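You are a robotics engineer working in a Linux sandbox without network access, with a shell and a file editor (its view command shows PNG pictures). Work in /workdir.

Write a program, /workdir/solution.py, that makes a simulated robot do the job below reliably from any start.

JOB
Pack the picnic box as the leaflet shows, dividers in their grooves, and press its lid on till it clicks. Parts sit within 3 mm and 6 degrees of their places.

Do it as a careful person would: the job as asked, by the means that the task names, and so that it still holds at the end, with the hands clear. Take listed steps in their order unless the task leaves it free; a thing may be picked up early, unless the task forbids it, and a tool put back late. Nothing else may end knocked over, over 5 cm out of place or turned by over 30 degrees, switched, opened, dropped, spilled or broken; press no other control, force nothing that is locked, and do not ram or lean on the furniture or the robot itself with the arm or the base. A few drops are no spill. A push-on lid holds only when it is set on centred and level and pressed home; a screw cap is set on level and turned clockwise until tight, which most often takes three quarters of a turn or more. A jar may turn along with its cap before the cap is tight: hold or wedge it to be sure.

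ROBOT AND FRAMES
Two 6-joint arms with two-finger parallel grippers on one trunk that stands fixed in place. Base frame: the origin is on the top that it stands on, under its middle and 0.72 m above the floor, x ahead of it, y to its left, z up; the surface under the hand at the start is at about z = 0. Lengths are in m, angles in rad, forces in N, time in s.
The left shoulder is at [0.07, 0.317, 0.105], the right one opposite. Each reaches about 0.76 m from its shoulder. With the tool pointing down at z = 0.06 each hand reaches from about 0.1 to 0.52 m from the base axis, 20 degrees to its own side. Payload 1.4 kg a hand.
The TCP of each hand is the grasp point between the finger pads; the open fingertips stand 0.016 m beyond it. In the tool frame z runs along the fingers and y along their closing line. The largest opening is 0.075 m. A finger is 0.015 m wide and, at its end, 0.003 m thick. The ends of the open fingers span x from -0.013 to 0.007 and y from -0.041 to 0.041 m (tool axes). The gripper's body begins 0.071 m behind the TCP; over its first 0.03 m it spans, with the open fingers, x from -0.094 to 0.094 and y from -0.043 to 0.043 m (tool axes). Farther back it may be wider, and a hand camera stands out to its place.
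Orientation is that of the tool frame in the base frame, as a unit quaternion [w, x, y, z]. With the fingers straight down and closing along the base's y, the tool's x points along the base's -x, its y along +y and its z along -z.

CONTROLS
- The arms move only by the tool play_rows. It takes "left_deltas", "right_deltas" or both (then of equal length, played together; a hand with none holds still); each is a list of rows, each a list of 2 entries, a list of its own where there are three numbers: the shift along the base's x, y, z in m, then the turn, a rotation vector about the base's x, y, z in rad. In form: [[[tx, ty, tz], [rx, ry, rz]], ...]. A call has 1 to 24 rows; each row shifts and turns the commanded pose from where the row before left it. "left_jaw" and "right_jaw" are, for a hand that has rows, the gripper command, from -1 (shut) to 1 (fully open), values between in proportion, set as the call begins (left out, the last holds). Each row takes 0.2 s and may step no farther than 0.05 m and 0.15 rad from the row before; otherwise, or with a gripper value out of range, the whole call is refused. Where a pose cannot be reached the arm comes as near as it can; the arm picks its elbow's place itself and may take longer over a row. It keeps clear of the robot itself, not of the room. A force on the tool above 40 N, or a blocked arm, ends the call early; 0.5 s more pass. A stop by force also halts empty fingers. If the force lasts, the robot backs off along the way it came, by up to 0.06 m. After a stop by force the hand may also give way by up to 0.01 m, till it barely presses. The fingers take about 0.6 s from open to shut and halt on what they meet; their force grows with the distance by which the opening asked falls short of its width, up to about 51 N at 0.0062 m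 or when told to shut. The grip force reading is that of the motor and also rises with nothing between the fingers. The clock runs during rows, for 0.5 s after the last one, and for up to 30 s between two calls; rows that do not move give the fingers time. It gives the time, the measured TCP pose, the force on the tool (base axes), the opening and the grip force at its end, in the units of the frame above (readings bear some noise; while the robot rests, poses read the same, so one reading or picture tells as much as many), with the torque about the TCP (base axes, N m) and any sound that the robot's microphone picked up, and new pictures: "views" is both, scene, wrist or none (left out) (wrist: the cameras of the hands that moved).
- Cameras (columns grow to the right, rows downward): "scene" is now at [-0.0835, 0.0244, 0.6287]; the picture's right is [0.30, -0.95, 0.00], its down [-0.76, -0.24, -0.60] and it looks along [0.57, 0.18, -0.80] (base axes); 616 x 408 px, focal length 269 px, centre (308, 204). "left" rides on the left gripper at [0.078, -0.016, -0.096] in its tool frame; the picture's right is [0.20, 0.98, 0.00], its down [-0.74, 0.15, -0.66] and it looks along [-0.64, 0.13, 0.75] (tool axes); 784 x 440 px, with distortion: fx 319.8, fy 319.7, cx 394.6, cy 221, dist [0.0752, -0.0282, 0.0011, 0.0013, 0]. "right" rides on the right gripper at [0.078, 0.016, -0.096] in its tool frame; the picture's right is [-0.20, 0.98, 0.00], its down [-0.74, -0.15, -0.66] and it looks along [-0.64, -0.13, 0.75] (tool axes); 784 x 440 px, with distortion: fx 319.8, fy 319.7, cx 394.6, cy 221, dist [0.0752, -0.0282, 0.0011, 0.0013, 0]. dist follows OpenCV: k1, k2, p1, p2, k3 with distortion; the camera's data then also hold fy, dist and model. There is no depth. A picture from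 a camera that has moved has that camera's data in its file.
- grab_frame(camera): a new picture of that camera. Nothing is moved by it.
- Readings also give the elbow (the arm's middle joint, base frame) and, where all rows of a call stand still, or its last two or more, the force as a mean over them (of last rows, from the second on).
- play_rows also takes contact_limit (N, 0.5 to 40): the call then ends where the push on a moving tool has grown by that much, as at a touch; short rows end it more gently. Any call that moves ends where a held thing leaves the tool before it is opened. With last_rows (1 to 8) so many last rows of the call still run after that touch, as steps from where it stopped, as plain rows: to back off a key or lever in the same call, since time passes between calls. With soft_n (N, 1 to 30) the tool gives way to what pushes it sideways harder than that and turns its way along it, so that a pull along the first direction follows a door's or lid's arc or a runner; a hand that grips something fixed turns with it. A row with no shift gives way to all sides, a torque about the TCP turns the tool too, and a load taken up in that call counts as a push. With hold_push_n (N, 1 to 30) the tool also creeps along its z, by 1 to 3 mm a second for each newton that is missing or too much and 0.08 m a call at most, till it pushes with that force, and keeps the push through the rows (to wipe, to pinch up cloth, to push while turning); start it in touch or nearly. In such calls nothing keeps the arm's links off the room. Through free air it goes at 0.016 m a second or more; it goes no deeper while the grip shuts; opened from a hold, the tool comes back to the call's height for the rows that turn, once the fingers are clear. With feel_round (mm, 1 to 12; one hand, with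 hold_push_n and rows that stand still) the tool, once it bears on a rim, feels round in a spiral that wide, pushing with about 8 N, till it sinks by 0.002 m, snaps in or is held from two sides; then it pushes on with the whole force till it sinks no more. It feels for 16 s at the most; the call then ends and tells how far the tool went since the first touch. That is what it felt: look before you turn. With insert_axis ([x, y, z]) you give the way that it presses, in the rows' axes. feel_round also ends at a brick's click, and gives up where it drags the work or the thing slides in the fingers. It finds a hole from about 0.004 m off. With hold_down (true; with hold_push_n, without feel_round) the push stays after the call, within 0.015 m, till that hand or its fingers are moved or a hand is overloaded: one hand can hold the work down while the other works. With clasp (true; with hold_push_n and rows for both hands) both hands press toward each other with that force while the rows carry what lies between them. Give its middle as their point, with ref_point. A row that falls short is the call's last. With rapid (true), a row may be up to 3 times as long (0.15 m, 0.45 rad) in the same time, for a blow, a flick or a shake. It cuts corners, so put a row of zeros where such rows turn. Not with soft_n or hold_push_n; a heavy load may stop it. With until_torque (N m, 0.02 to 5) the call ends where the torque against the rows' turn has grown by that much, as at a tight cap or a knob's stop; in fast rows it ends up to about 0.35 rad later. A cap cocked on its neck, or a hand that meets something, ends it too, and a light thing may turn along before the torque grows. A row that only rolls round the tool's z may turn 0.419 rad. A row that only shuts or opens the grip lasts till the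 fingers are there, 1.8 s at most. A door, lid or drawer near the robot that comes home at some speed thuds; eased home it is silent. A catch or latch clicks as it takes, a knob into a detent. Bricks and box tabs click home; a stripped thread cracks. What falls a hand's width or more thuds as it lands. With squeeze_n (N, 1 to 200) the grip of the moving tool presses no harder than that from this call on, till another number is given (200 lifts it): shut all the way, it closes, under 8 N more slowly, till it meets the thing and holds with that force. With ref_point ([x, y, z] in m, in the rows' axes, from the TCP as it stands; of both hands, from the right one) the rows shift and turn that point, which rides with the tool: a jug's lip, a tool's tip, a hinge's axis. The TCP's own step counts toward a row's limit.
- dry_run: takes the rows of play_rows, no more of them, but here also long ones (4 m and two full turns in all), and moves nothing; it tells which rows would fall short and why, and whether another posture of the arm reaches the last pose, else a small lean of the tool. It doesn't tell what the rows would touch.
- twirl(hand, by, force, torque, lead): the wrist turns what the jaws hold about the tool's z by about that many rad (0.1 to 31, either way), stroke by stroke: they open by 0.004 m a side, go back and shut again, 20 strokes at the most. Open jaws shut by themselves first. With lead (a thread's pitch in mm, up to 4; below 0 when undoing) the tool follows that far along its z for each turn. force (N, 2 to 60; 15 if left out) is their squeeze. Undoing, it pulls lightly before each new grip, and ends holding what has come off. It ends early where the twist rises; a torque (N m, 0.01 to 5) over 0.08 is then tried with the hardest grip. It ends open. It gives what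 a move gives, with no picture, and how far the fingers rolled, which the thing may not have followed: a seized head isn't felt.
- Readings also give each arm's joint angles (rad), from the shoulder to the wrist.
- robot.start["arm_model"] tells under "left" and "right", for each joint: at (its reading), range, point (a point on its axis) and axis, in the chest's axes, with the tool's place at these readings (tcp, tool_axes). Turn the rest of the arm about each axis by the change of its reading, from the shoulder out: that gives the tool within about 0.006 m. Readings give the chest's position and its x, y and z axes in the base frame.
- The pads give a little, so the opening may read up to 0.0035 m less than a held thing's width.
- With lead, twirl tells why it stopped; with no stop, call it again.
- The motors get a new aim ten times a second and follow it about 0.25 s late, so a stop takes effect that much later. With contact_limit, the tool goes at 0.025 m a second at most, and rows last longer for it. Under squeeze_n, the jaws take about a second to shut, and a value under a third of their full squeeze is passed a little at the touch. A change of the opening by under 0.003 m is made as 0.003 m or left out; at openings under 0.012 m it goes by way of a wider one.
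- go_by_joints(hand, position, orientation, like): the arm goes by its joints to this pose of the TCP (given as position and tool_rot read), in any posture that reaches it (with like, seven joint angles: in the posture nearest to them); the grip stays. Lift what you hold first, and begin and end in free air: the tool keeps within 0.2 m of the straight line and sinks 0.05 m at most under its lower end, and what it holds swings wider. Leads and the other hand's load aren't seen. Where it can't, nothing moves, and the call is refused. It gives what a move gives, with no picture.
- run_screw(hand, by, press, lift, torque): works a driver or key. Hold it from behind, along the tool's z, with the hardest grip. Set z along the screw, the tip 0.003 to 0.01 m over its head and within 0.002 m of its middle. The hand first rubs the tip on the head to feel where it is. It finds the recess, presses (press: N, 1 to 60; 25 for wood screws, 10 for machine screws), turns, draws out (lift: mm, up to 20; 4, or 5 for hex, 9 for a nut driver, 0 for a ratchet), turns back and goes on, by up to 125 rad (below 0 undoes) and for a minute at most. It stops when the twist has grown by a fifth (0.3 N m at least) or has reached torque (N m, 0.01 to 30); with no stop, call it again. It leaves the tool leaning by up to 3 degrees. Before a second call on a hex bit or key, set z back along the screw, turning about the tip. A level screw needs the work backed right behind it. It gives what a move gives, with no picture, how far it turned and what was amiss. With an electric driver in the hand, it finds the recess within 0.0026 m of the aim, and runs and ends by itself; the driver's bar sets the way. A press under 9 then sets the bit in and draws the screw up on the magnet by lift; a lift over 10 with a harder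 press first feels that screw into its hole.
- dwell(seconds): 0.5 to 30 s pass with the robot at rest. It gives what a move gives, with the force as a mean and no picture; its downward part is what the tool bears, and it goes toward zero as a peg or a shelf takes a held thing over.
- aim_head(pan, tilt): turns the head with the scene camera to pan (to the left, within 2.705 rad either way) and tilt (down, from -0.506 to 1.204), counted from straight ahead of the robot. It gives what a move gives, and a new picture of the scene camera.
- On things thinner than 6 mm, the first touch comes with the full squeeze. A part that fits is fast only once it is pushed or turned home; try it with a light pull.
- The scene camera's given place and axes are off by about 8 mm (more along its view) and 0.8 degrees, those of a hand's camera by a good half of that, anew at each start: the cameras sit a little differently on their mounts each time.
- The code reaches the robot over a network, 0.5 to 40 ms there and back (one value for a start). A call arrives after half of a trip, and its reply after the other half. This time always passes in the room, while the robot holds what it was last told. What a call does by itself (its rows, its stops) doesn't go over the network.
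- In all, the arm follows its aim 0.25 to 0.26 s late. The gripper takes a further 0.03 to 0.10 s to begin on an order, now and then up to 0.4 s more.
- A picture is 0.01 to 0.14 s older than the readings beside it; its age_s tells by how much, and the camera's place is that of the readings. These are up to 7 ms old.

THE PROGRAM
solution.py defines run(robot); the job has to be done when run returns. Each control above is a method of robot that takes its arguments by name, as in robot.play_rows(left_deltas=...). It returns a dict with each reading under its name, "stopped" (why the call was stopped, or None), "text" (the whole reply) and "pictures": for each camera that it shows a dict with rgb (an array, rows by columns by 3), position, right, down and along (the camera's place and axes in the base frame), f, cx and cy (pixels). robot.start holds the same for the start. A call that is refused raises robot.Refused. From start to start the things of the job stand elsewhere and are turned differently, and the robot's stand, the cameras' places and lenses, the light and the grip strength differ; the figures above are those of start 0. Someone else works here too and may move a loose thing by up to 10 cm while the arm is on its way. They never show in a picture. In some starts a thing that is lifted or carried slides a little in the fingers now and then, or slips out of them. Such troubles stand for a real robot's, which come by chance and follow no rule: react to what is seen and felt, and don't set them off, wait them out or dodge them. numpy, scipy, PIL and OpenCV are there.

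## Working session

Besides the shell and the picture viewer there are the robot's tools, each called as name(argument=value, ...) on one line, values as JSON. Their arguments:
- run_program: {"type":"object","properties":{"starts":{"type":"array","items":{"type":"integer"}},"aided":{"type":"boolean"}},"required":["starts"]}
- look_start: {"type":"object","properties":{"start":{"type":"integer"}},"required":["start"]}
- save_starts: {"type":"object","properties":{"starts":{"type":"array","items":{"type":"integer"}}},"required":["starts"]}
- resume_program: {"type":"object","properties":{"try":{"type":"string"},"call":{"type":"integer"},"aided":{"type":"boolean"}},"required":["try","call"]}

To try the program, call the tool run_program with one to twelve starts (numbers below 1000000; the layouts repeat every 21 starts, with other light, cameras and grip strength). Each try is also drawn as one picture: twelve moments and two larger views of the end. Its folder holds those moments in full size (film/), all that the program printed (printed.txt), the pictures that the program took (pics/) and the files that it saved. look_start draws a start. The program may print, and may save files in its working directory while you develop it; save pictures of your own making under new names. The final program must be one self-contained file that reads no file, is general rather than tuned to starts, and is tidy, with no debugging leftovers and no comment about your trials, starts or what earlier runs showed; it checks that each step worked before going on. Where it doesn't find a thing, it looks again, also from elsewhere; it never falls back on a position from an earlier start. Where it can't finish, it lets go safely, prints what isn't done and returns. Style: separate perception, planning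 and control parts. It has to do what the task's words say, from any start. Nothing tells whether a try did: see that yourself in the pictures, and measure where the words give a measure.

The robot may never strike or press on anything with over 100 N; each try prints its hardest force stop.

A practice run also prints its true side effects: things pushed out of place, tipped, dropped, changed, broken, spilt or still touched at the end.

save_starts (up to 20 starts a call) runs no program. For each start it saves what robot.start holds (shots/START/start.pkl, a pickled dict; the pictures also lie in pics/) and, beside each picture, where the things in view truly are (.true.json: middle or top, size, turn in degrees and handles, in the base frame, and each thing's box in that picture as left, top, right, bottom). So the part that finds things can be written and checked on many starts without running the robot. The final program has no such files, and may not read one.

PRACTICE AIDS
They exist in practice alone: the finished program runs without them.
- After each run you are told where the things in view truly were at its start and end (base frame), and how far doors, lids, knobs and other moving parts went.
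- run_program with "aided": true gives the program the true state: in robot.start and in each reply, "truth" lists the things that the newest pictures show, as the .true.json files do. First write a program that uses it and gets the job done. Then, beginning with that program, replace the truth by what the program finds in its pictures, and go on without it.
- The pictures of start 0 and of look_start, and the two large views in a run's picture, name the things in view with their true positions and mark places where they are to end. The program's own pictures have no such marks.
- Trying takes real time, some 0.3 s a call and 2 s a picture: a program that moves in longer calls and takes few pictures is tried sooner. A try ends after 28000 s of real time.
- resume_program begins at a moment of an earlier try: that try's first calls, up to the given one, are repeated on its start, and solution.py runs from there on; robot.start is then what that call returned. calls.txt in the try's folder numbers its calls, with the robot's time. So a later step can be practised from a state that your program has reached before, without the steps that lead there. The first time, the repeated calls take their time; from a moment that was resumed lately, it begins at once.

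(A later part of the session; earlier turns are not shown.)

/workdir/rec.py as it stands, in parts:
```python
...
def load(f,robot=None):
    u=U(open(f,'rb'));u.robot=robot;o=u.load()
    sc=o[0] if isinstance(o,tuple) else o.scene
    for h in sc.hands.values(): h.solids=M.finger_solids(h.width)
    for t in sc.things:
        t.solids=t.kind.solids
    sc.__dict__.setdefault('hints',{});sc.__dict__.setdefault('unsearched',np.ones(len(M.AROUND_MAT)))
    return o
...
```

```bash
cd /workdir; cat > a.py <<'E'
import pickle,glob,numpy as np,collections
A=[]
for f in sorted(glob.glob('runs/030_start*/exp.pkl')):
    for e in pickle.load(open(f,'rb')): A.append((f.split('/')[1][9:],)+e)
print(len(A))
G=collections.defaultdict(list)
for s,name,i,k,w,up,n,a,b,c,ok in A:
    kind='cake' if 'cake' in name else name
    G[(up,n)].append((kind,w-b[0],b[1],w-c[0],c[1],ok,b[3]-a[3],a[0]-w))
for key in sorted(G):
    v=G[key];d=np.array([x[1] for x in v]);ok=np.array([x[5] for x in v])
    print(key,len(v),'ok %.2f'%ok.mean(),'dent pct',np.percentile(d,[0,5,25,50,75,95,100]).round(1),'dt %.2f'%np.median([x[6] for x in v]),'>4.6:',(d>4.6).sum(), 'after ok',np.percentile([x[3] for x in v if x[5]] or [0],[0,5,50,95,100]).round(1), 'grip',np.percentile([x[4] for x in v if x[5]] or [0],[0,5,50,95,100]).round(1))
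for s,name,i,k,w,up,n,a,b,c,ok in A:
    if w-b[0]>4.6 or w-c[0]>4.6 or w-a[0]>3: print(s,name,k,up,n,'a %.1f %.1f'%(w-a[0],a[1]),'b %.1f %.1f'%(w-b[0],b[1]),b[2],'%.2f'%(b[3]-a[3]),'c %.1f %.1f'%(w-c[0],c[1]),ok)
E
python3 a.py
```

```text
960
(3.9, 1) 96 ok 0.67 dent pct [ 0.2  1.4  2.3  2.7  3.   4.6 35.8] dt 1.10 >4.6: 5 after ok [1.8 2.2 2.7 3.5 4.5] grip [0.1 0.4 1.3 2.6 3.5]
(3.9, 2) 96 ok 0.77 dent pct [ 0.1  1.6  2.5  2.9  3.6  5.2 35.8] dt 1.30 >4.6: 9 after ok [2.2 2.3 2.8 4.  4.3] grip [0.5 0.7 1.8 2.8 3.1]
(3.9, 3) 96 ok 0.78 dent pct [-0.2  1.2  2.3  2.6  3.1  4.7 35.8] dt 1.50 >4.6: 6 after ok [1.6 2.2 2.6 4.  4.5] grip [0.4 0.5 1.5 3.  3.5]
(6.9, 3) 96 ok 0.80 dent pct [0.1 1.8 2.4 2.7 3.2 5.  7.5] dt 1.70 >4.6: 7 after ok [1.8 2.2 2.7 4.1 4.9] grip [0.3 0.7 1.4 2.9 4.4]
(6.9, 4) 96 ok 0.74 dent pct [ 0.1  1.6  2.2  2.7  3.   5.3 35.8] dt 1.90 >4.6: 8 after ok [2.1 2.2 2.8 3.9 4.1] grip [0.4 0.6 1.6 2.8 4.1]
(9.9, 4) 96 ok 0.72 dent pct [0.2 1.6 2.4 2.8 3.7 5.1 7.2] dt 2.10 >4.6: 10 after ok [2.  2.2 2.8 4.3 4.5] grip [0.5 0.6 1.4 2.9 3.5]
(9.9, 5) 288 ok 0.81 dent pct [ 0.1  1.7  2.3  2.7  3.1  4.9 35.8] dt 2.30 >4.6: 21 after ok [2.  2.2 2.7 4.  4.5] grip [0.2 0.6 1.4 2.9 3.5]
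(9.9, 6) 96 ok 0.78 dent pct [1.  1.9 2.4 2.8 3.5 4.9 7.9] dt 2.50 >4.6: 9 after ok [2.2 2.2 2.8 4.  4.2] grip [0.3 0.9 1.4 2.9 3.4]
10 roll 13 9.9 6 a -9.5 0.1 b 4.7 2.9 False 2.30 c -0.3 0.0 0
10 pink cake 2 9.9 5 a -9.4 0.1 b 5.3 4.5 False 2.50 c -0.7 0.0 0
10 pink cake 7 9.9 5 a -9.4 0.1 b 4.8 4.5 False 2.70 c -0.2 0.1 0
10 pink cake 14 6.9 3 a -6.7 0.1 b 5.0 4.7 False 2.10 c -0.9 0.0 0
10 pink cake 19 3.9 3 a -3.5 0.1 b 4.8 4.7 False 1.80 c -0.2 0.0 0
10 green cake 1 9.9 4 a -9.4 0.0 b 5.0 4.8 False 2.50 c 0.0 0.0 0
11 roll 15 6.9 4 a -7.1 0.1 b 35.8 0.2 False 3.80 c -0.1 0.0 0
11 roll 16 3.9 2 a -4.2 0.1 b 35.8 31.1 False 2.90 c -0.1 0.2 0
11 roll 17 9.9 5 a -10.1 0.0 b 35.8 0.0 False 4.10 c -0.1 0.1 0
11 roll 18 3.9 1 a -4.2 0.0 b 35.8 0.1 False 3.00 c -0.1 0.1 0
11 roll 19 3.9 3 a -4.2 0.1 b 35.8 0.1 False 3.30 c -0.1 0.1 0
11 roll 6 3.9 2 a -3.6 0.0 b 6.6 7.7 False 1.70 c -0.1 0.0 0
11 roll 0 9.9 5 a -9.3 0.0 b 7.7 6.8 False 2.60 c -0.4 0.1 0
11 roll 5 6.9 4 a -7.1 0.0 b 6.1 3.2 False 2.50 c -0.7 0.1 0
11 roll 11 9.9 4 a -9.8 0.1 b 6.4 2.7 False 2.20 c -0.7 0.0 0
11 roll 13 9.9 6 a -9.8 0.0 b 6.4 3.1 False 3.00 c -0.7 0.1 0
11 pink cake 2 9.9 5 a -9.7 0.0 b 4.9 4.1 False 2.20 c -0.2 0.2 0
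11 pink cake 15 6.9 4 a -6.7 0.0 b 6.5 9.1 False 2.20 c -0.5 0.1 0
11 green cake 1 9.9 4 a -9.7 0.1 b 4.9 4.8 False 2.50 c -0.2 0.0 0
11 green cake 4 6.9 3 a -6.4 0.1 b 4.9 4.3 False 2.00 c -1.0 0.1 0
11 green cake 15 6.9 4 a -6.4 0.1 b 4.9 4.8 False 2.20 c -1.0 0.1 0
14 roll 1 9.9 4 a -9.5 0.0 b 4.9 3.4 False 2.40 c -1.1 0.2 0
14 roll 0 9.9 5 a -9.5 0.0 b 4.9 3.6 False 2.60 c -0.2 0.0 0
14 roll 5 6.9 4 a -7.4 0.1 b 5.8 4.0 False 2.20 c -0.2 0.1 0
14 green cake 14 6.9 3 a -6.5 0.0 b 4.6 3.3 False 2.10 c 4.9 3.8 1
14 omelette 1 9.9 4 a -10.3 0.0 b 5.6 2.3 False 2.10 c -0.4 0.0 0
14 omelette 3 9.9 6 a -9.7 0.1 b 4.7 1.7 False 2.30 c -0.4 0.1 0
14 omelette 8 3.9 1 a -3.4 0.1 b 4.7 2.0 False 1.60 c -0.4 0.1 0
18 pink cake 3 9.9 6 a -9.6 0.1 b 7.9 17.8 False 2.80 c -0.5 0.1 0
18 pink cake 4 6.9 3 a -6.5 0.0 b 7.5 4.3 False 2.30 c -0.5 0.0 0
18 pink cake 5 6.9 4 a -7.5 0.0 b 5.1 1.9 False 2.10 c -0.9 0.0 0
18 pink cake 6 3.9 2 a -3.7 0.0 b 7.9 5.1 False 1.90 c -0.2 0.0 0
18 pink cake 7 9.9 5 a -10.3 0.0 b 5.4 1.9 False 2.30 c -0.5 0.1 0
18 pink cake 8 3.9 1 a -3.7 0.1 b 5.1 1.6 False 1.30 c 0.2 0.0 0
18 pink cake 9 3.9 3 a -4.1 0.1 b 6.5 2.9 False 1.60 c -0.5 0.1 0
18 pink cake 10 9.9 5 a -9.6 0.1 b 7.9 4.5 False 2.50 c -0.2 0.0 0
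18 pink cake 11 9.9 4 a -10.3 0.1 b 5.4 1.9 False 2.20 c -0.5 0.2 0
18 pink cake 12 9.9 5 a -9.6 0.1 b 7.9 4.4 False 2.80 c -0.2 0.1 0
18 pink cake 13 9.9 6 a -10.3 0.1 b 5.4 1.5 False 2.70 c -0.5 0.1 0
18 pink cake 14 6.9 3 a -6.8 0.1 b 5.1 1.0 False 2.00 c 0.2 0.1 0
18 pink cake 15 6.9 4 a -6.8 0.1 b 4.7 1.1 False 1.90 c -0.2 0.0 0
18 pink cake 16 3.9 2 a -4.4 0.1 b 5.4 1.9 False 1.30 c -0.5 0.1 0
18 pink cake 17 9.9 5 a -9.6 0.1 b 7.5 4.9 False 2.80 c -0.5 0.0 0
18 pink cake 19 3.9 3 a -4.1 0.0 b 4.7 1.2 False 2.10 c -0.2 0.0 0
18 green cake 1 9.9 4 a -9.6 0.0 b 4.7 3.4 False 2.40 c -0.2 0.0 0
18 green cake 3 9.9 6 a -9.6 0.1 b 4.7 4.1 False 2.30 c -0.2 0.1 0
18 green cake 7 9.9 5 a -9.6 0.0 b 4.7 4.7 False 2.60 c -0.2 0.0 0
18 green cake 11 9.9 4 a -9.6 0.0 b 6.8 9.6 False 2.40 c -0.2 0.0 0
18 green cake 17 9.9 5 a -10.3 0.1 b 6.8 4.7 False 2.80 c -0.2 0.0 0
18 green cake 19 3.9 3 a -4.4 0.0 b 6.8 6.5 False 2.00 c -0.2 0.0 0
18 omelette 6 3.9 2 a -3.6 0.0 b 4.8 2.7 False 1.70 c -0.1 0.0 0
18 omelette 8 3.9 1 a -3.3 0.0 b 6.9 5.0 False 1.60 c -0.1 0.0 0
18 omelette 11 9.9 4 a -9.6 0.1 b 4.8 2.2 False 1.90 c -0.1 0.0 0
18 omelette 14 6.9 3 a -6.4 0.0 b 5.8 3.3 False 2.10 c -0.1 0.0 0
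18 omelette 17 9.9 5 a -9.6 0.1 b 4.8 1.7 False 2.10 c -0.1 0.1 0
18 omelette 3 9.9 6 a -9.6 0.0 b 4.8 2.2 False 2.30 c -0.1 0.0 0
18 omelette 6 3.9 2 a -3.6 0.0 b 4.8 2.3 False 1.60 c -0.5 0.0 0
18 omelette 16 3.9 2 a -3.6 0.1 b 5.8 3.1 False 1.60 c -0.1 0.0 0
5 roll 17 9.9 5 a -10.3 0.1 b 5.1 7.1 False 2.90 c -1.0 0.1 0
5 roll 0 9.9 5 a -10.3 0.0 b 5.1 3.4 False 2.60 c 0.1 0.0 0
5 roll 19 3.9 3 a -4.2 0.1 b 5.9 4.2 False 2.10 c -0.2 0.1 0
5 green cake 1 9.9 4 a -9.7 0.0 b 7.2 7.6 False 2.40 c -0.7 0.0 0
5 green cake 6 3.9 2 a -4.4 0.0 b 5.1 2.6 False 1.30 c -1.0 0.0 0
5 green cake 12 9.9 5 a -9.7 0.0 b 6.3 4.4 False 2.80 c -0.7 0.1 0
5 green cake 13 9.9 6 a -9.7 0.1 b 6.6 4.6 False 2.50 c -0.4 0.1 0
5 omelette 16 3.9 2 a -3.6 0.0 b 4.8 2.8 False 1.60 c -0.1 0.0 0
5 omelette 18 3.9 1 a -3.6 0.0 b 4.8 2.3 False 1.50 c -0.1 0.1 0
7 roll 7 9.9 5 a -10.2 0.0 b 5.4 3.7 False 2.60 c -0.5 0.1 0
7 pink cake 5 6.9 4 a -6.7 0.1 b 6.6 19.1 False 2.20 c -0.1 0.1 0
7 pink cake 12 9.9 5 a -10.6 0.0 b 6.2 4.9 False 2.80 c -0.8 0.0 0
7 pink cake 14 6.9 3 a -7.1 0.0 b 6.2 4.7 False 2.20 c -0.8 0.1 0
7 green cake 12 9.9 5 a -9.4 0.1 b 5.0 4.4 False 2.60 c -0.1 0.3 0
7 omelette 0 9.9 5 a -9.3 0.0 b 4.8 2.3 False 2.40 c 0.1 0.0 0
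7 omelette 3 9.9 6 a -9.7 0.0 b 5.5 3.2 False 2.30 c -0.7 0.0 0
7 omelette 2 9.9 5 a -9.7 0.2 b 4.8 2.0 False 2.10 c -0.3 0.1 0
7 omelette 4 6.9 3 a -7.3 0.0 b 6.3 3.8 False 2.50 c -0.7 0.1 0
```

```bash
cd /workdir; cat >> a.py <<'E'
print()
import itertools
for (s,name,i),g in itertools.groupby(A,key=lambda e:e[:3]):
    g=list(g)
    if 'cake' in name:
        print(s,name[:2],' '.join('%.1f>%.1f/%.1f'%((e[7][0]-e[4])%3,e[4]-e[8][0],e[8][1]) for e in g))
E
python3 a.py | tail -12
```

```text
10 pi 1.8>2.1/1.3 0.9>3.4/3.1 0.4>5.3/4.5 0.9>3.7/2.6 1.4>2.3/1.1 0.7>2.1/1.0 0.9>3.4/2.1 0.4>4.8/4.5 1.2>2.3/2.3 0.5>3.9/2.6 1.1>2.5/1.7 0.4>2.3/1.6 0.7>3.7/3.1 1.4>2.3/1.6 0.7>5.0/4.7 0.9>1.8/0.8 1.2>2.3/1.2 0.7>3.9/2.8 1.2>2.5/1.6 0.5>4.8/4.7
10 gr 1.1>2.5/1.4 0.4>5.0/4.8 0.9>2.5/1.8 0.4>2.3/1.4 0.7>3.9/2.6 1.1>1.6/1.0 0.5>3.9/4.0 1.1>2.5/1.7 0.5>3.2/6.5 1.2>2.5/1.8 0.4>2.3/1.2 0.9>3.7/2.9 1.4>1.6/1.4 0.4>2.3/1.0 0.7>3.9/2.9 1.4>1.6/1.1 0.5>3.9/2.6 0.9>2.5/2.3 0.5>3.0/7.7 1.2>2.3/1.9
11 pi 1.5>2.2/1.2 0.7>4.4/4.1 0.7>4.9/4.1 1.2>3.3/2.3 0.7>4.6/4.7 1.3>3.3/2.6 0.7>3.3/4.2 0.4>4.6/4.4 1.3>2.2/1.7 0.7>3.8/3.2 1.5>2.2/1.7 0.7>3.5/3.2 1.5>2.2/1.8 0.7>1.1/1.4 1.0>3.3/2.8 0.7>6.5/9.1 0.5>3.3/1.4 0.7>3.0/1.2 1.0>2.7/11.3 1.0>3.0/1.0
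11 gr 1.2>3.3/2.7 0.7>4.9/4.8 1.2>3.3/2.2 0.7>4.6/4.2 0.4>4.9/4.3 1.0>1.9/0.4 1.3>3.3/2.3 0.7>2.2/1.6 1.0>3.0/4.7 0.7>2.2/1.2 1.0>3.5/2.5 0.4>1.4/1.1 0.7>3.8/2.9 1.2>2.2/1.3 0.7>4.6/3.8 0.4>4.9/4.8 1.0>3.3/2.4 0.4>3.8/3.2 1.3>2.5/1.8 0.5>2.2/1.4
14 pi 1.4>2.2/1.9 0.8>3.7/2.7 0.5>4.0/2.4 1.1>2.5/2.1 0.5>4.0/2.4 1.1>2.5/1.0 0.5>3.7/2.4 1.1>2.5/0.9 0.5>3.4/4.3 0.5>4.0/2.2 1.1>2.5/1.3 0.5>3.7/2.6 1.1>2.5/2.4 0.5>2.2/1.7 0.8>1.9/1.0 1.1>2.5/1.2 0.5>4.0/1.9 1.1>2.5/1.6 0.5>3.4/4.1 1.1>1.6/1.2
14 gr 1.4>2.2/1.6 0.8>3.7/2.6 0.5>4.6/3.8 1.4>2.2/1.3 0.8>4.6/3.2 1.4>2.2/1.4 0.8>3.4/3.3 0.5>4.6/4.0 1.4>2.2/1.8 0.8>1.0/1.0 1.1>3.4/2.2 0.5>4.6/4.1 1.4>3.1/2.5 0.8>3.7/3.0 0.5>4.6/3.3 1.1>3.1/2.5 0.8>1.9/1.5 1.1>3.4/1.8 0.5>4.6/5.9 0.5>4.0/2.5
18 pi 1.0>3.3/2.6 0.6>3.7/2.9 1.3>2.3/1.8 0.6>7.9/17.8 0.5>7.5/4.3 1.5>5.1/1.9 0.7>7.9/5.1 1.3>5.4/1.9 0.7>5.1/1.6 1.1>6.5/2.9 0.6>7.9/4.5 1.3>5.4/1.9 0.6>7.9/4.4 1.3>5.4/1.5 0.8>5.1/1.0 0.8>4.7/1.1 1.4>5.4/1.9 0.6>7.5/4.9 0.3>3.7/0.5 1.1>4.7/1.2
18 gr 1.3>2.3/1.6 0.6>4.7/3.4 1.3>2.3/1.9 0.6>4.7/4.1 1.2>2.3/1.3 0.5>3.7/2.8 1.1>2.3/1.5 0.6>4.7/4.7 1.1>3.3/2.3 0.7>2.3/0.6 1.0>3.7/2.4 0.6>6.8/9.6 1.3>4.4/1.5 0.6>3.0/0.6 0.8>3.0/0.9 0.8>3.0/0.6 1.1>2.6/0.7 1.3>6.8/4.7 1.1>2.6/0.7 1.4>6.8/6.5
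5 pi 1.8>1.9/1.0 1.2>2.5/2.1 0.7>2.2/1.1 0.7>3.7/3.1 0.5>4.0/2.9 1.0>2.5/1.5 0.6>3.7/2.6 1.2>2.5/2.1 0.6>2.2/1.0 0.9>3.7/2.6 0.4>4.0/2.9 1.2>1.7/0.7 1.2>2.5/1.4 0.7>3.7/2.7 1.3>2.5/1.5 0.5>3.7/2.9 1.1>2.5/1.2 0.7>3.7/2.3 1.1>2.5/1.4 0.6>4.0/2.6
5 gr 1.2>3.4/2.1 0.7>7.2/7.6 0.7>3.1/0.6 0.7>3.1/1.8 1.0>2.8/1.4 1.3>2.8/0.4 1.4>5.1/2.6 0.9>2.8/1.3 1.1>2.8/0.9 1.1>2.5/1.1 0.4>2.5/0.5 0.7>3.1/1.1 0.7>6.3/4.4 0.7>6.6/4.6 1.3>2.5/0.7 0.5>3.4/1.7 0.6>3.1/1.0 0.9>2.8/1.2 1.1>2.8/1.0 1.1>2.5/0.7
7 pi 2.0>1.9/1.3 1.2>1.9/1.3 1.2>2.3/2.0 0.4>4.6/4.3 1.1>2.3/2.2 0.7>6.6/19.1 1.3>2.7/1.0 1.6>2.7/1.0 0.6>3.1/0.8 0.9>3.1/1.1 1.2>2.7/1.4 1.2>2.7/1.0 1.6>6.2/4.9 0.8>3.1/1.4 1.1>6.2/4.7 1.1>3.1/1.2 0.9>2.7/0.7 1.2>2.7/0.6 0.6>3.5/1.5 0.6>3.1/1.3
7 gr 2.0>1.9/1.5 1.2>3.5/2.0 0.8>3.8/2.8 1.2>3.5/2.7 0.7>3.8/2.4 1.5>2.3/1.3 0.6>4.6/6.1 1.2>2.3/2.2 0.6>3.8/3.4 1.3>2.3/1.9 0.8>3.8/2.6 1.2>2.3/1.5 0.4>5.0/4.4 1.2>3.5/2.0 0.7>4.6/4.1 1.5>2.3/1.7 0.6>4.6/4.6 1.2>2.3/1.3 0.6>2.3/0.8 0.9>3.5/2.1
```

```bash
cd /workdir; cat > a.py <<'E'
import pickle,glob,numpy as np,collections,itertools
A=[]
for f in sorted(glob.glob('runs/030_start*/exp.pkl')):
    for e in pickle.load(open(f,'rb')): A.append((f.split('/')[1][9:],)+e)
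G=collections.defaultdict(list)
for (s,name,i),g in itertools.groupby(A,key=lambda e:e[:3]):
    for s,name,i,k,w,up,n,a,b,c,ok in g:
        kind='cake' if 'cake' in name else name
        ph=(a[0]-w)%3
        G[kind,int(ph/.25)].append(w-b[0])
        if w-b[0]>6: break
for key in sorted(G):
    d=np.array(G[key]);print(key[0],key[1]*.25,len(d),np.histogram(d,[-1,1,1.5,2,2.5,3,3.5,4,4.5,5,5.5,6,7,40])[0])
for (s,name,i),g in itertools.groupby(A,key=lambda e:e[:3]):
    g=list(g)
    if name=='roll' and s in('11','5'):
        print(s,name[:2],' '.join('%.1f>%.1f/%.1f'%((e[7][0]-e[4])%3,e[4]-e[8][0],e[8][1]) for e in g))
E
python3 a.py; cat jw.py; cat src/e_plan.py
```

```text
cake 0.25 21 [0 1 0 5 0 0 2 2 8 3 0 0 0]
cake 0.5 61 [ 0  1  0  8  1  4 20  7 14  1  0  3  2]
cake 0.75 22 [ 0  1  3  2  0  4 11  0  1  0  0  0  0]
cake 1.0 48 [ 0  0  5 29  1 10  3  0  0  0  0  0  0]
cake 1.25 22 [ 0  0  2 17  0  3  0  0  0  0  0  0  0]
cake 1.5 2 [0 0 0 2 0 0 0 0 0 0 0 0 0]
cake 1.75 2 [0 0 1 1 0 0 0 0 0 0 0 0 0]
cake 2.0 2 [0 0 2 0 0 0 0 0 0 0 0 0 0]
omelette 0.0 1 [0 0 0 0 0 1 0 0 0 0 0 0 0]
omelette 0.25 20 [7 0 0 1 1 6 1 1 2 0 0 1 0]
omelette 0.5 49 [ 9  0  0  3 12 13  1  2  7  0  2  0  0]
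omelette 0.75 36 [ 1  0  2  1 29  3  0  0  0  0  0  0  0]
omelette 1.0 56 [ 0  3  8  8 34  3  0  0  0  0  0  0  0]
omelette 1.25 47 [ 0  1  2 18 24  0  0  0  0  0  1  1  0]
omelette 1.5 5 [0 0 1 4 0 0 0 0 0 0 0 0 0]
roll 0.25 51 [ 3  0  2 12 14  9  6  4  0  0  0  0  1]
roll 0.5 117 [ 4  0  4 31 26 12 19 17  3  0  0  1  0]
roll 0.75 55 [ 2  0  9  2 29  5  8  0  0  0  0  0  0]
roll 1.0 176 [ 0  2 35 58 76  0  2  0  0  1  1  0  1]
roll 1.25 39 [ 0  0  5 25  6  0  0  0  0  2  1  0  0]
roll 1.5 6 [0 0 1 5 0 0 0 0 0 0 0 0 0]
11 ro 1.1>2.6/1.4 0.3>3.4/1.7 0.8>2.6/2.9 1.1>2.3/2.1 0.6>2.9/2.5 1.1>2.6/2.7 0.4>3.1/1.6 0.8>2.9/1.1 1.2>2.3/2.1 0.6>2.9/2.2 1.1>2.6/1.8 0.3>3.1/2.4 0.8>2.9/2.0 1.1>2.6/2.1 0.6>2.3/1.7 1.1>35.8/0.2 1.2>35.8/31.1 1.1>35.8/0.0 1.2>35.8/0.1 1.2>35.8/0.1
11 ro 1.1>2.6/0.3 0.3>2.6/0.8 0.6>2.3/1.3 0.8>3.1/1.3 1.1>2.6/1.4 1.1>2.3/2.9 0.6>2.6/0.7 0.6>3.1/1.8 0.9>2.9/1.6 1.2>2.6/1.1 1.4>2.6/1.5 0.6>2.0/3.1 0.8>2.0/1.0 1.1>2.9/1.0 1.1>2.6/1.6 0.3>3.1/2.0 1.2>2.3/2.2 0.3>3.1/1.6 0.9>3.1/1.8 0.9>2.9/0.5
11 ro 1.1>1.8/0.9 1.4>2.6/1.5 0.6>0.4/0.7 0.8>3.7/2.4 1.1>1.8/1.0 1.4>2.6/1.2 0.6>6.6/7.7 1.1>2.6/1.5 0.4>2.3/1.7 0.6>2.3/0.8 0.8>2.0/0.6 0.8>2.9/1.1 1.1>2.6/1.7 1.4>2.3/1.6 0.6>2.0/1.9 1.1>1.8/1.6 0.6>3.1/2.3 1.1>2.6/0.9 0.4>3.1/1.8 1.2>2.6/2.1
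11 ro 0.3>7.7/6.8 1.4>4.5/1.4 0.6>3.4/0.7 0.8>3.1/0.4 0.9>2.9/1.4 1.1>6.1/3.2 0.6>3.1/1.2 0.8>2.9/1.1 0.9>4.5/1.7 0.4>2.6/0.6 0.6>3.1/2.2 0.8>6.4/2.7 0.8>3.1/0.8 0.8>6.4/3.1 0.6>3.1/0.7 0.9>2.9/1.0 1.2>2.6/0.9 1.4>4.5/1.0 0.6>3.1/1.1 0.6>3.1/0.9
5 ro 1.3>1.6/0.5 1.3>2.5/1.1 0.4>3.0/0.9 1.0>3.0/1.0 1.1>2.7/0.7 1.4>1.6/0.9 0.6>3.3/1.9 0.7>3.0/1.4 0.9>2.7/1.2 1.2>2.7/0.8 0.4>3.3/1.6 0.7>3.0/0.8 1.0>2.7/1.0 1.3>2.2/2.1 0.5>2.2/0.9 0.8>3.0/1.6 0.9>2.7/0.8 1.3>5.1/7.1 0.9>3.0/1.2 1.2>2.7/1.0
5 ro 1.3>2.7/1.4 0.4>4.5/2.2 0.7>3.9/1.6 1.0>2.7/0.9 1.4>2.5/1.4 0.5>3.0/1.1 0.9>2.7/2.0 0.4>1.9/3.1 0.9>2.7/2.3 1.2>2.5/1.6 0.7>3.0/2.6 1.0>2.7/2.5 0.4>3.3/1.0 0.7>2.7/2.3 1.1>2.5/2.2 0.5>3.0/2.0 0.9>3.0/0.6 1.0>2.5/2.1 0.6>2.2/1.3 0.6>2.7/1.8
5 ro 1.3>5.1/3.4 1.0>1.9/1.0 1.3>2.7/1.3 0.4>4.2/1.5 0.8>3.0/1.1 1.1>1.6/1.1 0.3>2.5/1.7 0.7>2.2/2.2 0.9>2.7/1.4 1.2>1.3/1.9 0.7>1.9/1.8 1.0>2.7/0.9 1.3>2.5/0.3 0.4>3.0/1.7 0.8>2.7/0.8 1.1>2.7/0.9 0.3>2.5/1.1 0.7>2.2/1.4 0.9>1.9/2.2 1.2>5.9/4.2
5 ro 1.3>2.7/1.2 0.4>4.5/1.8 0.7>3.0/1.7 1.0>2.7/0.9 0.5>3.0/1.7 1.1>1.6/1.6 0.3>3.9/3.1 1.0>2.7/1.8 1.2>1.3/2.2 0.6>2.7/2.5 1.0>2.2/3.3 0.4>3.0/2.3 1.0>2.7/1.0 1.3>2.5/1.1 0.5>3.3/1.7 0.8>1.9/1.0 1.2>2.7/1.7 0.4>3.3/1.5 0.6>3.0/0.9 0.9>-0.2/0.7
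"""jw.py run first last: jaw commands and readings"""
import sys;from ld import *
a=[int(x) for x in sys.argv[2:]]
for n,nm,kw,q in load(sys.argv[1]):
    if a[0]<=n<=a[1] and nm=='play_rows':
        h='left' if 'left_deltas' in kw else 'right';j=kw.get(h+'_jaw')
        print(n,h[0],len(kw[h+'_deltas']),'ask %.1f'%((j+1)*37.5) if j is not None else '',kw.get('squeeze_n',''),'w %.1f F %.1f'%(q[h+'_grip_width']*1e3,q[h+'_gripper_force']),'z %.0f'%(q[h+'_position'][2]*1e3),(q['stopped'] or '')[:50],q['clock'])
# ======================================================================================
# Planning
# ======================================================================================

IMPOSSIBLE = 1e3
RUN_UPS = np.array([3.9, 6.9, 9.9]) * MM    # lightly shut fingers close in 3 mm steps; from here, one ends in a slight dent


def _gripper_cloud():
    """Points on a shut gripper, and the side that each moves to as it opens."""
    points = []
    for z in (15.8, 14, 12, 10, 8, 5.5, 3, 0, -4, -8, -13, -19, -26, -35, -47, -55):
        back, front, inner, outer = (np.interp(z, FINGER[:, 0], column) for column in FINGER.T[1:])
        across = np.linspace(back, front, 4 if z > -10 else 5)
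        points += [(x, side * outer, z, side) for side in (-1, 1) for x in across]
        points += [(x, side * inner, z, side) for side in (-1, 1) for x in (back, front)]
    points += [(x, y, z, 0) for x in (-94, -45, 10) for y in (-62, -25, 25, 62) for z in (-58, -95)]
    points += [(x, y, z, 0) for x, z in ((35, -125), (68, -96), (86, -89), (102, -108), (-80, -166)) for y in (-27, 0, 27)]
    points = np.array(points, float)
    return points[:, :3] * MM, points[:, 3:] * (0, 1, 0)


GRIPPER, GRIPPER_SIDES = _gripper_cloud()
PADS = (abs(GRIPPER[:, 1]) < 1 * MM) & (GRIPPER[:, 2] > -15 * MM)


def gripper_points(width):
    return GRIPPER + GRIPPER_SIDES * np.reshape(width, np.shape(width) + (1, 1)) / 2


def load_points(hand):
    """Points on a gripper and on what it holds, in the tool's frame."""
    held = [carry(hand.held.local, hand.held.kind.points)] if hand.held else []
    return np.vstack([gripper_points(hand.width), *held])


def clearance(points, obstacles, enough, floor=True):
    """For each set of points, the distance to the table or the nearest (solid, pose)."""
    flat = points.reshape(-1, 3)
    room = np.minimum(flat[:, 2], enough) if floor else np.full(len(flat), enough)
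    low, high = flat.min(0), flat.max(0)
    for solid, pose in obstacles:
        centre = pose[:3, :3] @ solid.centre + pose[:3, 3]
        extent = abs(pose[:3, :3]) @ (solid.high - solid.low) / 2 + enough
        if (centre + extent > low).all() and (centre - extent < high).all():
            near = np.flatnonzero(flat[:, 2] < centre[2] + extent[2])
            near = near[(abs(flat[near, :2] - centre[:2]) < extent[:2]).all(1)]
            room[near] = np.minimum(room[near], solid.distance(carry(inverse(pose), flat[near])))
    return room.reshape(points.shape[:-1]).min(-1)


@dataclass(eq=False)
class Grip:
    """A way of holding a part: the tool's pose in the part's frame, up to the part's symmetry."""
    tool: np.ndarray
    width: float
    span: float     # the width as the open fingers pass it
    cost: float
    final: bool     # whether the part may go into the box held like this


def spins(kind):
    return turn(2, np.arange(0, 360, 10 if kind.is_round else 180) * DEG)


def grips(kind):
    """Steep grips for the box, flat ones for a long reach, and ones from the side for a toppled thing."""
    if kind in DIVIDERS:
        ways = itertools.product((0, 10, 20), (0,), kind.bites, (0,), (0,))
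    elif kind is LID:
        ways = [*itertools.product((-15, 0, 10, 20, 30, 40), (0,), kind.bites, (0, 90), (0,)),
                *itertools.product((47, 54, 59, 63), (0, -15), kind.bites, (0, -15, 15), (0,)),
                *itertools.product((47, 54, 59, 63), (0,), kind.bites, (90, 78, 102), (0,))]
    else:
        sides = (0,) if kind.is_round else (0, 90)
        ways = [*itertools.product((-44, -36, -15, 0, 10, 20, 30, 40), (0,), kind.bites, sides, (0,)),
                *itertools.product((47, 53, 57, 62, 68), (0, -5, -9)[:3 * kind.is_round or 1], kind.bites[-2:], sides, (0,)),
                *itertools.product((47, 54), (0,), kind.bites[:1], (0,), (0, -14, 14)),
                *itertools.product((-90, -70, 70, 90), (0,), kind.bites[:len(kind.topples)], (0,), (0,))]
    found = []
    for pitch, offset, bite, side, roll in ways:
        tool = (shift(offset * MM, 0, bite * MM) @ turn(2, side * DEG) @ turn(0, roll * DEG) @ turn(1, -pitch * DEG)
                @ DOWN @ shift(*-BITE))
        skew = abs((side + 45) % 90 - 45)
        width = 2 * kind.solids[0].high[0 if side > 45 else 1]
        cost = 0.15 * kind.bites.index(bite) + 0.3 * (side > 45) + 0.1 * (abs(roll) + skew) + abs(offset) * 0.15 * kind.small
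        final = not side and not roll and -20 < pitch <= (40 if kind.small else 20)
        found.append(Grip(tool, width, width + 0.6 * MM * skew, cost, final))
    return found


@dataclass
class Move:
    """One pick and set-down: the hand, its pose in the part's frame, and the part's next resting pose."""
    hand: Hand
    tool: np.ndarray
    width: float
    opening: float
    spot: np.ndarray = None     # None for the part's place in the box


class Planner:
    """Chooses hands, grips, stops on the way and routes."""

    def __init__(self, scene):
        self.scene = scene
        self.hands = list(scene.hands.values())
        self.barred = []    # (hand, tool pose) that the robot would not reach

    def place(self, thing):
        """Where the leaflet puts a thing, in the base frame."""
        if thing.kind is LID:
            return self.scene.box.pose @ shift(z=20 * MM)
        kind, u, v, angle = PLAN[self.scene.parts.index(thing)]
        level = FLOOR + CUP_FLOOR * (kind in CAKES)
        return self.scene.box.pose @ shift(u * MM, v * MM, level) @ turn(2, angle * DEG)

    def delivery(self, thing):
        """Where a thing is let go: just above its place, and for a cake halfway towards the middle of its cup."""
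        pose = shift(z=(3 if thing.kind in CAKES else 0.5) * MM) @ self.place(thing)
        if thing.kind in CAKES:
            cup = self.scene.parts[self.scene.parts.index(thing) - len(CAKES)]
            pose[:2, 3] += (cup.middle - self.place(cup)[:3, 3])[:2] / 2
        return pose

    def stands(self, thing):
        """Two slanting poses in which a divider can be stood on the box's floor, clear of the grooves."""
        middle = self.scene.box.pose @ shift(0 if thing.kind is LONG_DIVIDER else -40 * MM, -24.5 * MM, FLOOR)
        along = heading(self.place(thing)) - heading(middle)
        return [middle @ turn(2, along + slant * DEG) for slant in (-22, 22)]

    def misfit(self, thing):
        """How far a thing is from its place, as a share of what is allowed."""
        if thing.lost or thing.parent is not self.scene.box:
            return np.inf
        kind, off = thing.kind, inverse(self.place(thing)) @ thing.pose
        cosine = off[2, 2] if kind.is_round else (abs(np.diag(off)[:3]).sum() - 1) / 2
        shares = [norm(carry(off, kind.middle[None])[0] - kind.middle) / (3 * MM), np.arccos(min(cosine, 1)) / (6 * DEG)]
        if not kind.small:
            shares.append(abs(carry(off, kind.points)[:, 2] - kind.points[:, 2]).max() / (3.5 * MM))
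        return max(shares)

    def error(self, thing):  #DEV
        off = inverse(self.place(thing)) @ thing.pose  #DEV
        off = off @ turn(2, -heading(off) if thing.kind.is_round else np.pi * (off[0, 0] < 0))  #DEV
        return np.r_[(carry(off, thing.kind.middle[None])[0] - thing.kind.middle) / MM, rotvec(off[:3, :3]) / DEG]  #DEV
  #DEV
    def next_part(self):
        """The first part in the leaflet's order that is not yet packed; of like parts, the nearest goes first."""
        parts = self.scene.parts
        first = next((thing for thing in parts if not thing.packed), None)
        if first is None or first.parent:
            return first
        nearest = min((thing for thing in parts if thing.kind is first.kind and not thing.parent),
                      key=lambda t: np.inf if t.lost else min(norm(t.middle - hand.linkage.base) for hand in self.hands))
        i, j = parts.index(first), parts.index(nearest)
        parts[i], parts[j] = nearest, first
        return nearest

    def cruise(self):
        """A height above everything on the table but the leaflet."""
        lid = self.scene.lid
        return (90 if lid.parent is self.scene.box else 68) * MM

    def obstacles(self, *but):
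        poses = [(t, t.pose) for t in self.scene.things if t.known and t not in but and not isinstance(t.parent, Hand)]
        fixed = [(solid, np.eye(4)) for solid in TRUNK]
        fixed += [(solid, shift(*hand.linkage.base)) for solid in FOOT for hand in self.hands]
        return [(solid, pose) for thing, pose in poses for solid in thing.solids] + fixed

    def _slack(self, hand, poses):
        """How far a hand's joints keep from their limits at true poses; none where the robot has declined to go."""
        slack = hand.linkage.slack(hand.reading_for(poses, rounds=1))
        for barred in (pose for owner, pose in self.barred if owner is hand):
            alike = (poses * barred)[..., :3, :3].sum((-1, -2)) > 1 + 2 * np.cos(12 * DEG)
            slack[alike & (norm(poses[..., :3, 3] - barred[:3, 3]) < 0.02)] = 0
        return slack

    def _rate(self, thing, pose, tools, widths, gap, tolerance=-0.2 * MM):
        """Cost per hand of each tool pose (part's frame) on a thing at a pose, and the room it leaves."""
        poses = pose @ tools
        slack = np.array([np.minimum(self._slack(hand, poses), self._slack(hand, raised(hand, poses, 0.045)) + 0.03)
                          for hand in self.hands])
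        room = np.full(slack.shape[1:], -1.0)
        usable = slack.max(0) > 0.04
        if usable.any():
            own = [(solid, pose) for solid in thing.solids[1:] if thing.kind is LID]
            widths = np.broadcast_to(widths, usable.shape)[usable]
            shut = gripper_points(np.maximum(widths - 5 * MM, 0.75 * widths))[:, PADS]
            points = carry(poses[usable], np.hstack([gripper_points(widths + 2 * gap), shut]))
            room[usable] = clearance(points, self.obstacles(thing) + own, 10 * MM)
        straight = np.array([hand.linkage.joints(poses)[..., 2] - 0.5 for hand in self.hands]).clip(0)
        cost = (np.exp(-(slack.clip(0) - 0.04) / 0.12) + 1.5 * np.exp(-straight / 0.25) + 3 * np.exp(-straight / 0.07)
                + 2 * np.exp(-room.clip(-2 * MM) / (1.5 * MM)) + 3 * (1 + poses[..., 2, 2]))
        return np.where((slack > 0.04) & (room > -tolerance), cost, IMPOSSIBLE), room

    def choose(self, thing, prefer=None):
        """The best next move for a thing, straight into the box or by way of a free spot; None if there is none."""
        kind, options = thing.kind, grips(thing.kind)
        tools = spins(kind) @ np.array([grip.tool for grip in options])[:, None]
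        spans = np.array([[grip.span] for grip in options])
        own = np.array([grip.cost for grip in options])
        final = np.array([grip.final for grip in options])

        def rate(pose):
            return self._rate(thing, pose, tools, spans, 3.5 * MM)[0].min(-1)

        put = np.full((2, len(options)), IMPOSSIBLE)
        put[:, final] = self._rate(thing, self.delivery(thing), tools[final], spans[final], 1.5 * MM)[0].min(-1)
        gap = (1.5 if thing.parent and kind.small else 3.5) * MM
        pick, room = self._rate(thing, thing.pose, tools, spans, gap)
        if prefer:
            kept = inverse(thing.pose) @ prefer[1]
            pick += 0.5 * (3 - (tools[..., :3, :3] * kept[:3, :3]).sum((-1, -2))).clip(max=0.6)
            pick[1 - self.hands.index(prefer[0])] += 1
        take = pick.min(-1) + own
        plans = [(take + put, None)]
        if kind not in DIVIDERS and 2.8 < plans[0][0].min() and take.min() < IMPOSSIBLE:
            for standing, leaning, lying in self._stops(thing):
                upright = rate(standing)
                onward = (upright + own + put).min() + 1
                plans.append((take + upright + onward, standing))
                if min(total.min() for total, _ in plans) >= IMPOSSIBLE:
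                    plans += [(take + rate(pose) + onward + 1, pose) for pose in leaning]
                    for pose in lying:
                        there = rate(pose)
                        plans.append((take + there + (there + own + upright).min() + onward + 3, pose))
        total, spot = min(plans, key=lambda plan: plan[0].min())
        if total.min() >= IMPOSSIBLE:
            return None
        hand, index = np.unravel_index(total.argmin(), total.shape)
        grip, spin = options[index], pick[hand, index].argmin()
        gap += np.clip(room[index, spin] / 2, 0, 4.5 * MM)
        opening = grip.span + 2 * gap
        if not kind.squeeze:
            opening = grip.width + max(run_up for run_up in RUN_UPS if run_up <= max(opening - grip.width, RUN_UPS[0]))
        move = Move(self.hands[hand], tools[index, spin], grip.width, min(opening, OPEN), spot)
        move.cost = total.min(), room[index, spin]  #DEV
        return move

    def _stops(self, thing):
        """Poses at free spots: each an upright one, ones that keep the thing's lean, and ones that leave it lying."""
        kind, lean = thing.kind, np.arccos(min(abs(thing.pose[2, 2]), 1))
        for spot in self._free_spots(thing):
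            turned = [resting(kind, turn(2, yaw) @ thing.pose, spot[:3, 3]) for yaw in np.arange(12) * 30 * DEG]
            for k in range(1 if kind.is_round else 6):
                leaning = turned if k == 0 and 3 * DEG < lean < 35 * DEG else []
                yield spot @ turn(2, k * 30 * DEG), leaning, turned if k == 0 and lean >= 35 * DEG else []

    def refuge(self, hand, width):
        """A free spot at which the held thing can be set down as it is held; None if there is none."""
        stops = list(self._stops(hand.held))
        poses = [stop[0] for stop in stops] + [pose for stop in stops for pose in stop[1] + stop[2]]
        return next((pose for pose in poses if self.set_down(hand, pose, width)), None)

    def vacant(self, thing, pose):
        return clearance(carry(pose, thing.kind.points), self.obstacles(thing, self.scene.mat), 5 * MM, floor=False) > 2 * MM

    def _free_spots(self, thing):
        """Bare, level places to set a thing down: one handy for each arm, and one that both reach."""
        grid = np.stack(np.meshgrid(np.arange(-0.4, 0.4, 0.015), np.arange(-0.27, 0.13, 0.015), [0.0]), -1)
        points = carry(self.scene.mat.pose, grid.reshape(-1, 3))
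        inside = self.scene.on_mat(points)
        size = thing.kind.radius if thing.kind.small else norm(thing.kind.half)
        room = clearance(points[:, None] + (0, 0, 0.017), self.obstacles(thing, self.scene.mat), 0.2, floor=False) - size
        level = (abs(inside) > size + 5 * MM) if thing.kind.small else inside > 0.07
        reach = np.array([norm(points - hand.linkage.base) for hand in self.hands])
        crowding = 2 * np.exp(-room / 0.025) + IMPOSSIBLE * ~(level & (room > 8 * MM)) + 0.3 * (inside < 0)
        awkward = ((reach - 0.33) / 0.13) ** 2
        points[:, 2] = MAT.height * (inside > 0)
        costs = [crowding + extra for extra in (*awkward, awkward.mean(0))]
        picks = dict.fromkeys(cost.argmin() for cost in costs if cost.min() < 4)
        return [shift(*points[i]) @ turn(2, heading(self.scene.mat.pose)) for i in picks]

    def set_down(self, hand, pose, width):
        """The spin of the held thing at a pose that suits the hand best, its room and its cost; None if none does."""
        thing, options = hand.held, spins(hand.held.kind)
        costs, room = self._rate(thing, pose, options @ inverse(thing.local), width, 1.5 * MM, tolerance=1.5 * MM)
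        cost = costs[self.hands.index(hand)]
        return (options[cost.argmin()], room[cost.argmin()], cost.min()) if cost.min() < IMPOSSIBLE else None

    def viewpoint(self, point, across, distance):
        """A hand, and its pose for a look at a point from a distance; the view crosses a direction, if one is given."""
        tilts, swings, further = (grid.ravel() for grid in np.meshgrid(
            np.arange(0, 67, 11) * DEG, np.arange(-100, 101, 20) * DEG, (0, 0.04, 0.1, 0.2)))
        views = []
        for hand in self.hands:
            x, y, _ = point - hand.linkage.base
            poses = shift(*point) @ turn(2, np.arctan2(y, x)) @ turn(1, -tilts) @ turn(2, swings) @ DOWN
            poses[:, :3, 3] += (0.2 * poses[:, :3, 0] - poses[:, :3, 2]) * (distance + 16 * MM + further)[:, None]
            poses[:, 2, 3] += (self.cruise() - carry(poses, load_points(hand))[..., 2].min(1)).clip(0)
            room = clearance(carry(poses, gripper_points(OPEN)), self.obstacles(), 12 * MM)
            slack = self._slack(hand, poses)
            costs = (np.hypot(x, y) + 0.17 * tilts + 0.05 * abs(swings) + 5 * further + 50 * (12 * MM - room)
                     + (poses[:, :3, 0] @ across) ** 2 + 0.2 * np.exp(-slack.clip(0) / 0.15)
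                     + IMPOSSIBLE * ((slack < 0.06) | (room < 2 * MM)))
            views.append((costs.min(), hand, poses[costs.argmin()]))
        return min(views, key=lambda view: view[0])[1:]

    def beats(self, thing):
        """Points to search from close by: where a thing's paint was seen from afar, then where least has been seen."""
        scene, points = self.scene, []
        for hint in scene.hints.pop(thing.kind, [])[::-1]:
            taken = points + [t.middle for t in scene.parts if t.sure]
            if all(norm((hint - point)[:2]) > 0.025 for point in taken):
                points.append(hint)
        near = norm(AROUND_MAT[:, None] - AROUND_MAT) < 0.08
        for k in range(18 * scene.mat.known):
            if k % 2 and points:
                yield points.pop(0)
                continue
            cells = carry(scene.mat.pose, AROUND_MAT)
            reach = np.min([norm(cells - hand.linkage.base) for hand in self.hands], 0)
            odds = scene.unsearched * (reach > 0.08) * (reach < 0.78) * (norm(cells) > 0.08)
            best = (odds * (near @ odds)).argmax()
            scene.unsearched[near[best]] *= 0.4
            yield cells[best]

    def parking(self, hand, point=np.zeros(3)):
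        """A pose out of the way, close to the arm's foot; swung well aside if the other arm has to reach near there."""
        outward = np.sign(hand.linkage.base[1]) * (65 if norm(point - hand.linkage.base) < 0.22 else 15) * DEG
        return shift(*hand.linkage.base) @ turn(2, outward) @ shift(0.28 if hand.held is self.scene.lid else 0.2, 0, 0.15) @ DOWN

    def crowds(self, idle, busy, point):
        """Whether an idle hand stands near the line on which the other arm reaches for a point."""
        line = np.linspace(busy.linkage.base, point, 12)
        here = idle.pose[:3, 3]
        return norm((line - here)[:, :2]).min() < 0.3 and norm(here - self.parking(idle, point)[:3, 3]) > 0.04

    def route(self, hand, start, goal):
        """Readings along a free way between two readings, clear of the table's things and the leaflet."""
        linkage, obstacles = hand.linkage, self.obstacles()
        cloud = load_points(hand)
        first, last = linkage.joints(start), linkage.joints(goal)
        share = np.linspace(0, 1, 41)
        straight = linkage.tool(first + (last - first) * share[:, None])
        true = hand.pose @ inverse(hand.reading)
        lowest = carry(true @ straight, cloud)[..., 2].min(1)
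        bulge = np.sin(share * np.pi).clip(0) ** 0.7
        sag = (np.minimum(np.interp(share, (0, 1), lowest[[0, -1]]), self.cruise()) - lowest).clip(0)
        detours = np.array(list(itertools.product(*[(0, -0.05, 0.05, -0.12, 0.12)] * 2, (0, 0.02, 0.05))))
        best = None
        for detour in detours[norm(detours).argsort(kind="stable")]:
            way = straight.copy()
            way[:, :3, 3] += np.outer(sag, (0, 0, 1)) + np.outer(bulge, detour)
            room = clearance(carry(true @ way, cloud), obstacles, 15 * MM)
            merit = room.min() - min(room[0], room[-1]) - (linkage.slack(way[1:-1]).min() < 0.005)
            if best is None or merit > best[0]:
                best = merit, way
            if merit > -1 * MM:
                break
        return best[1]


def raised(hand, poses, height):
    """Tool poses lifted by a height, and drawn in as far as a stretched arm needs for that."""
    lifted = shift(z=height) @ poses
    lifted[..., :3, 3] += hand.linkage.overreach(lifted @ inverse(poses) @ hand.reading_for(poses, rounds=1))
    return lifted
```

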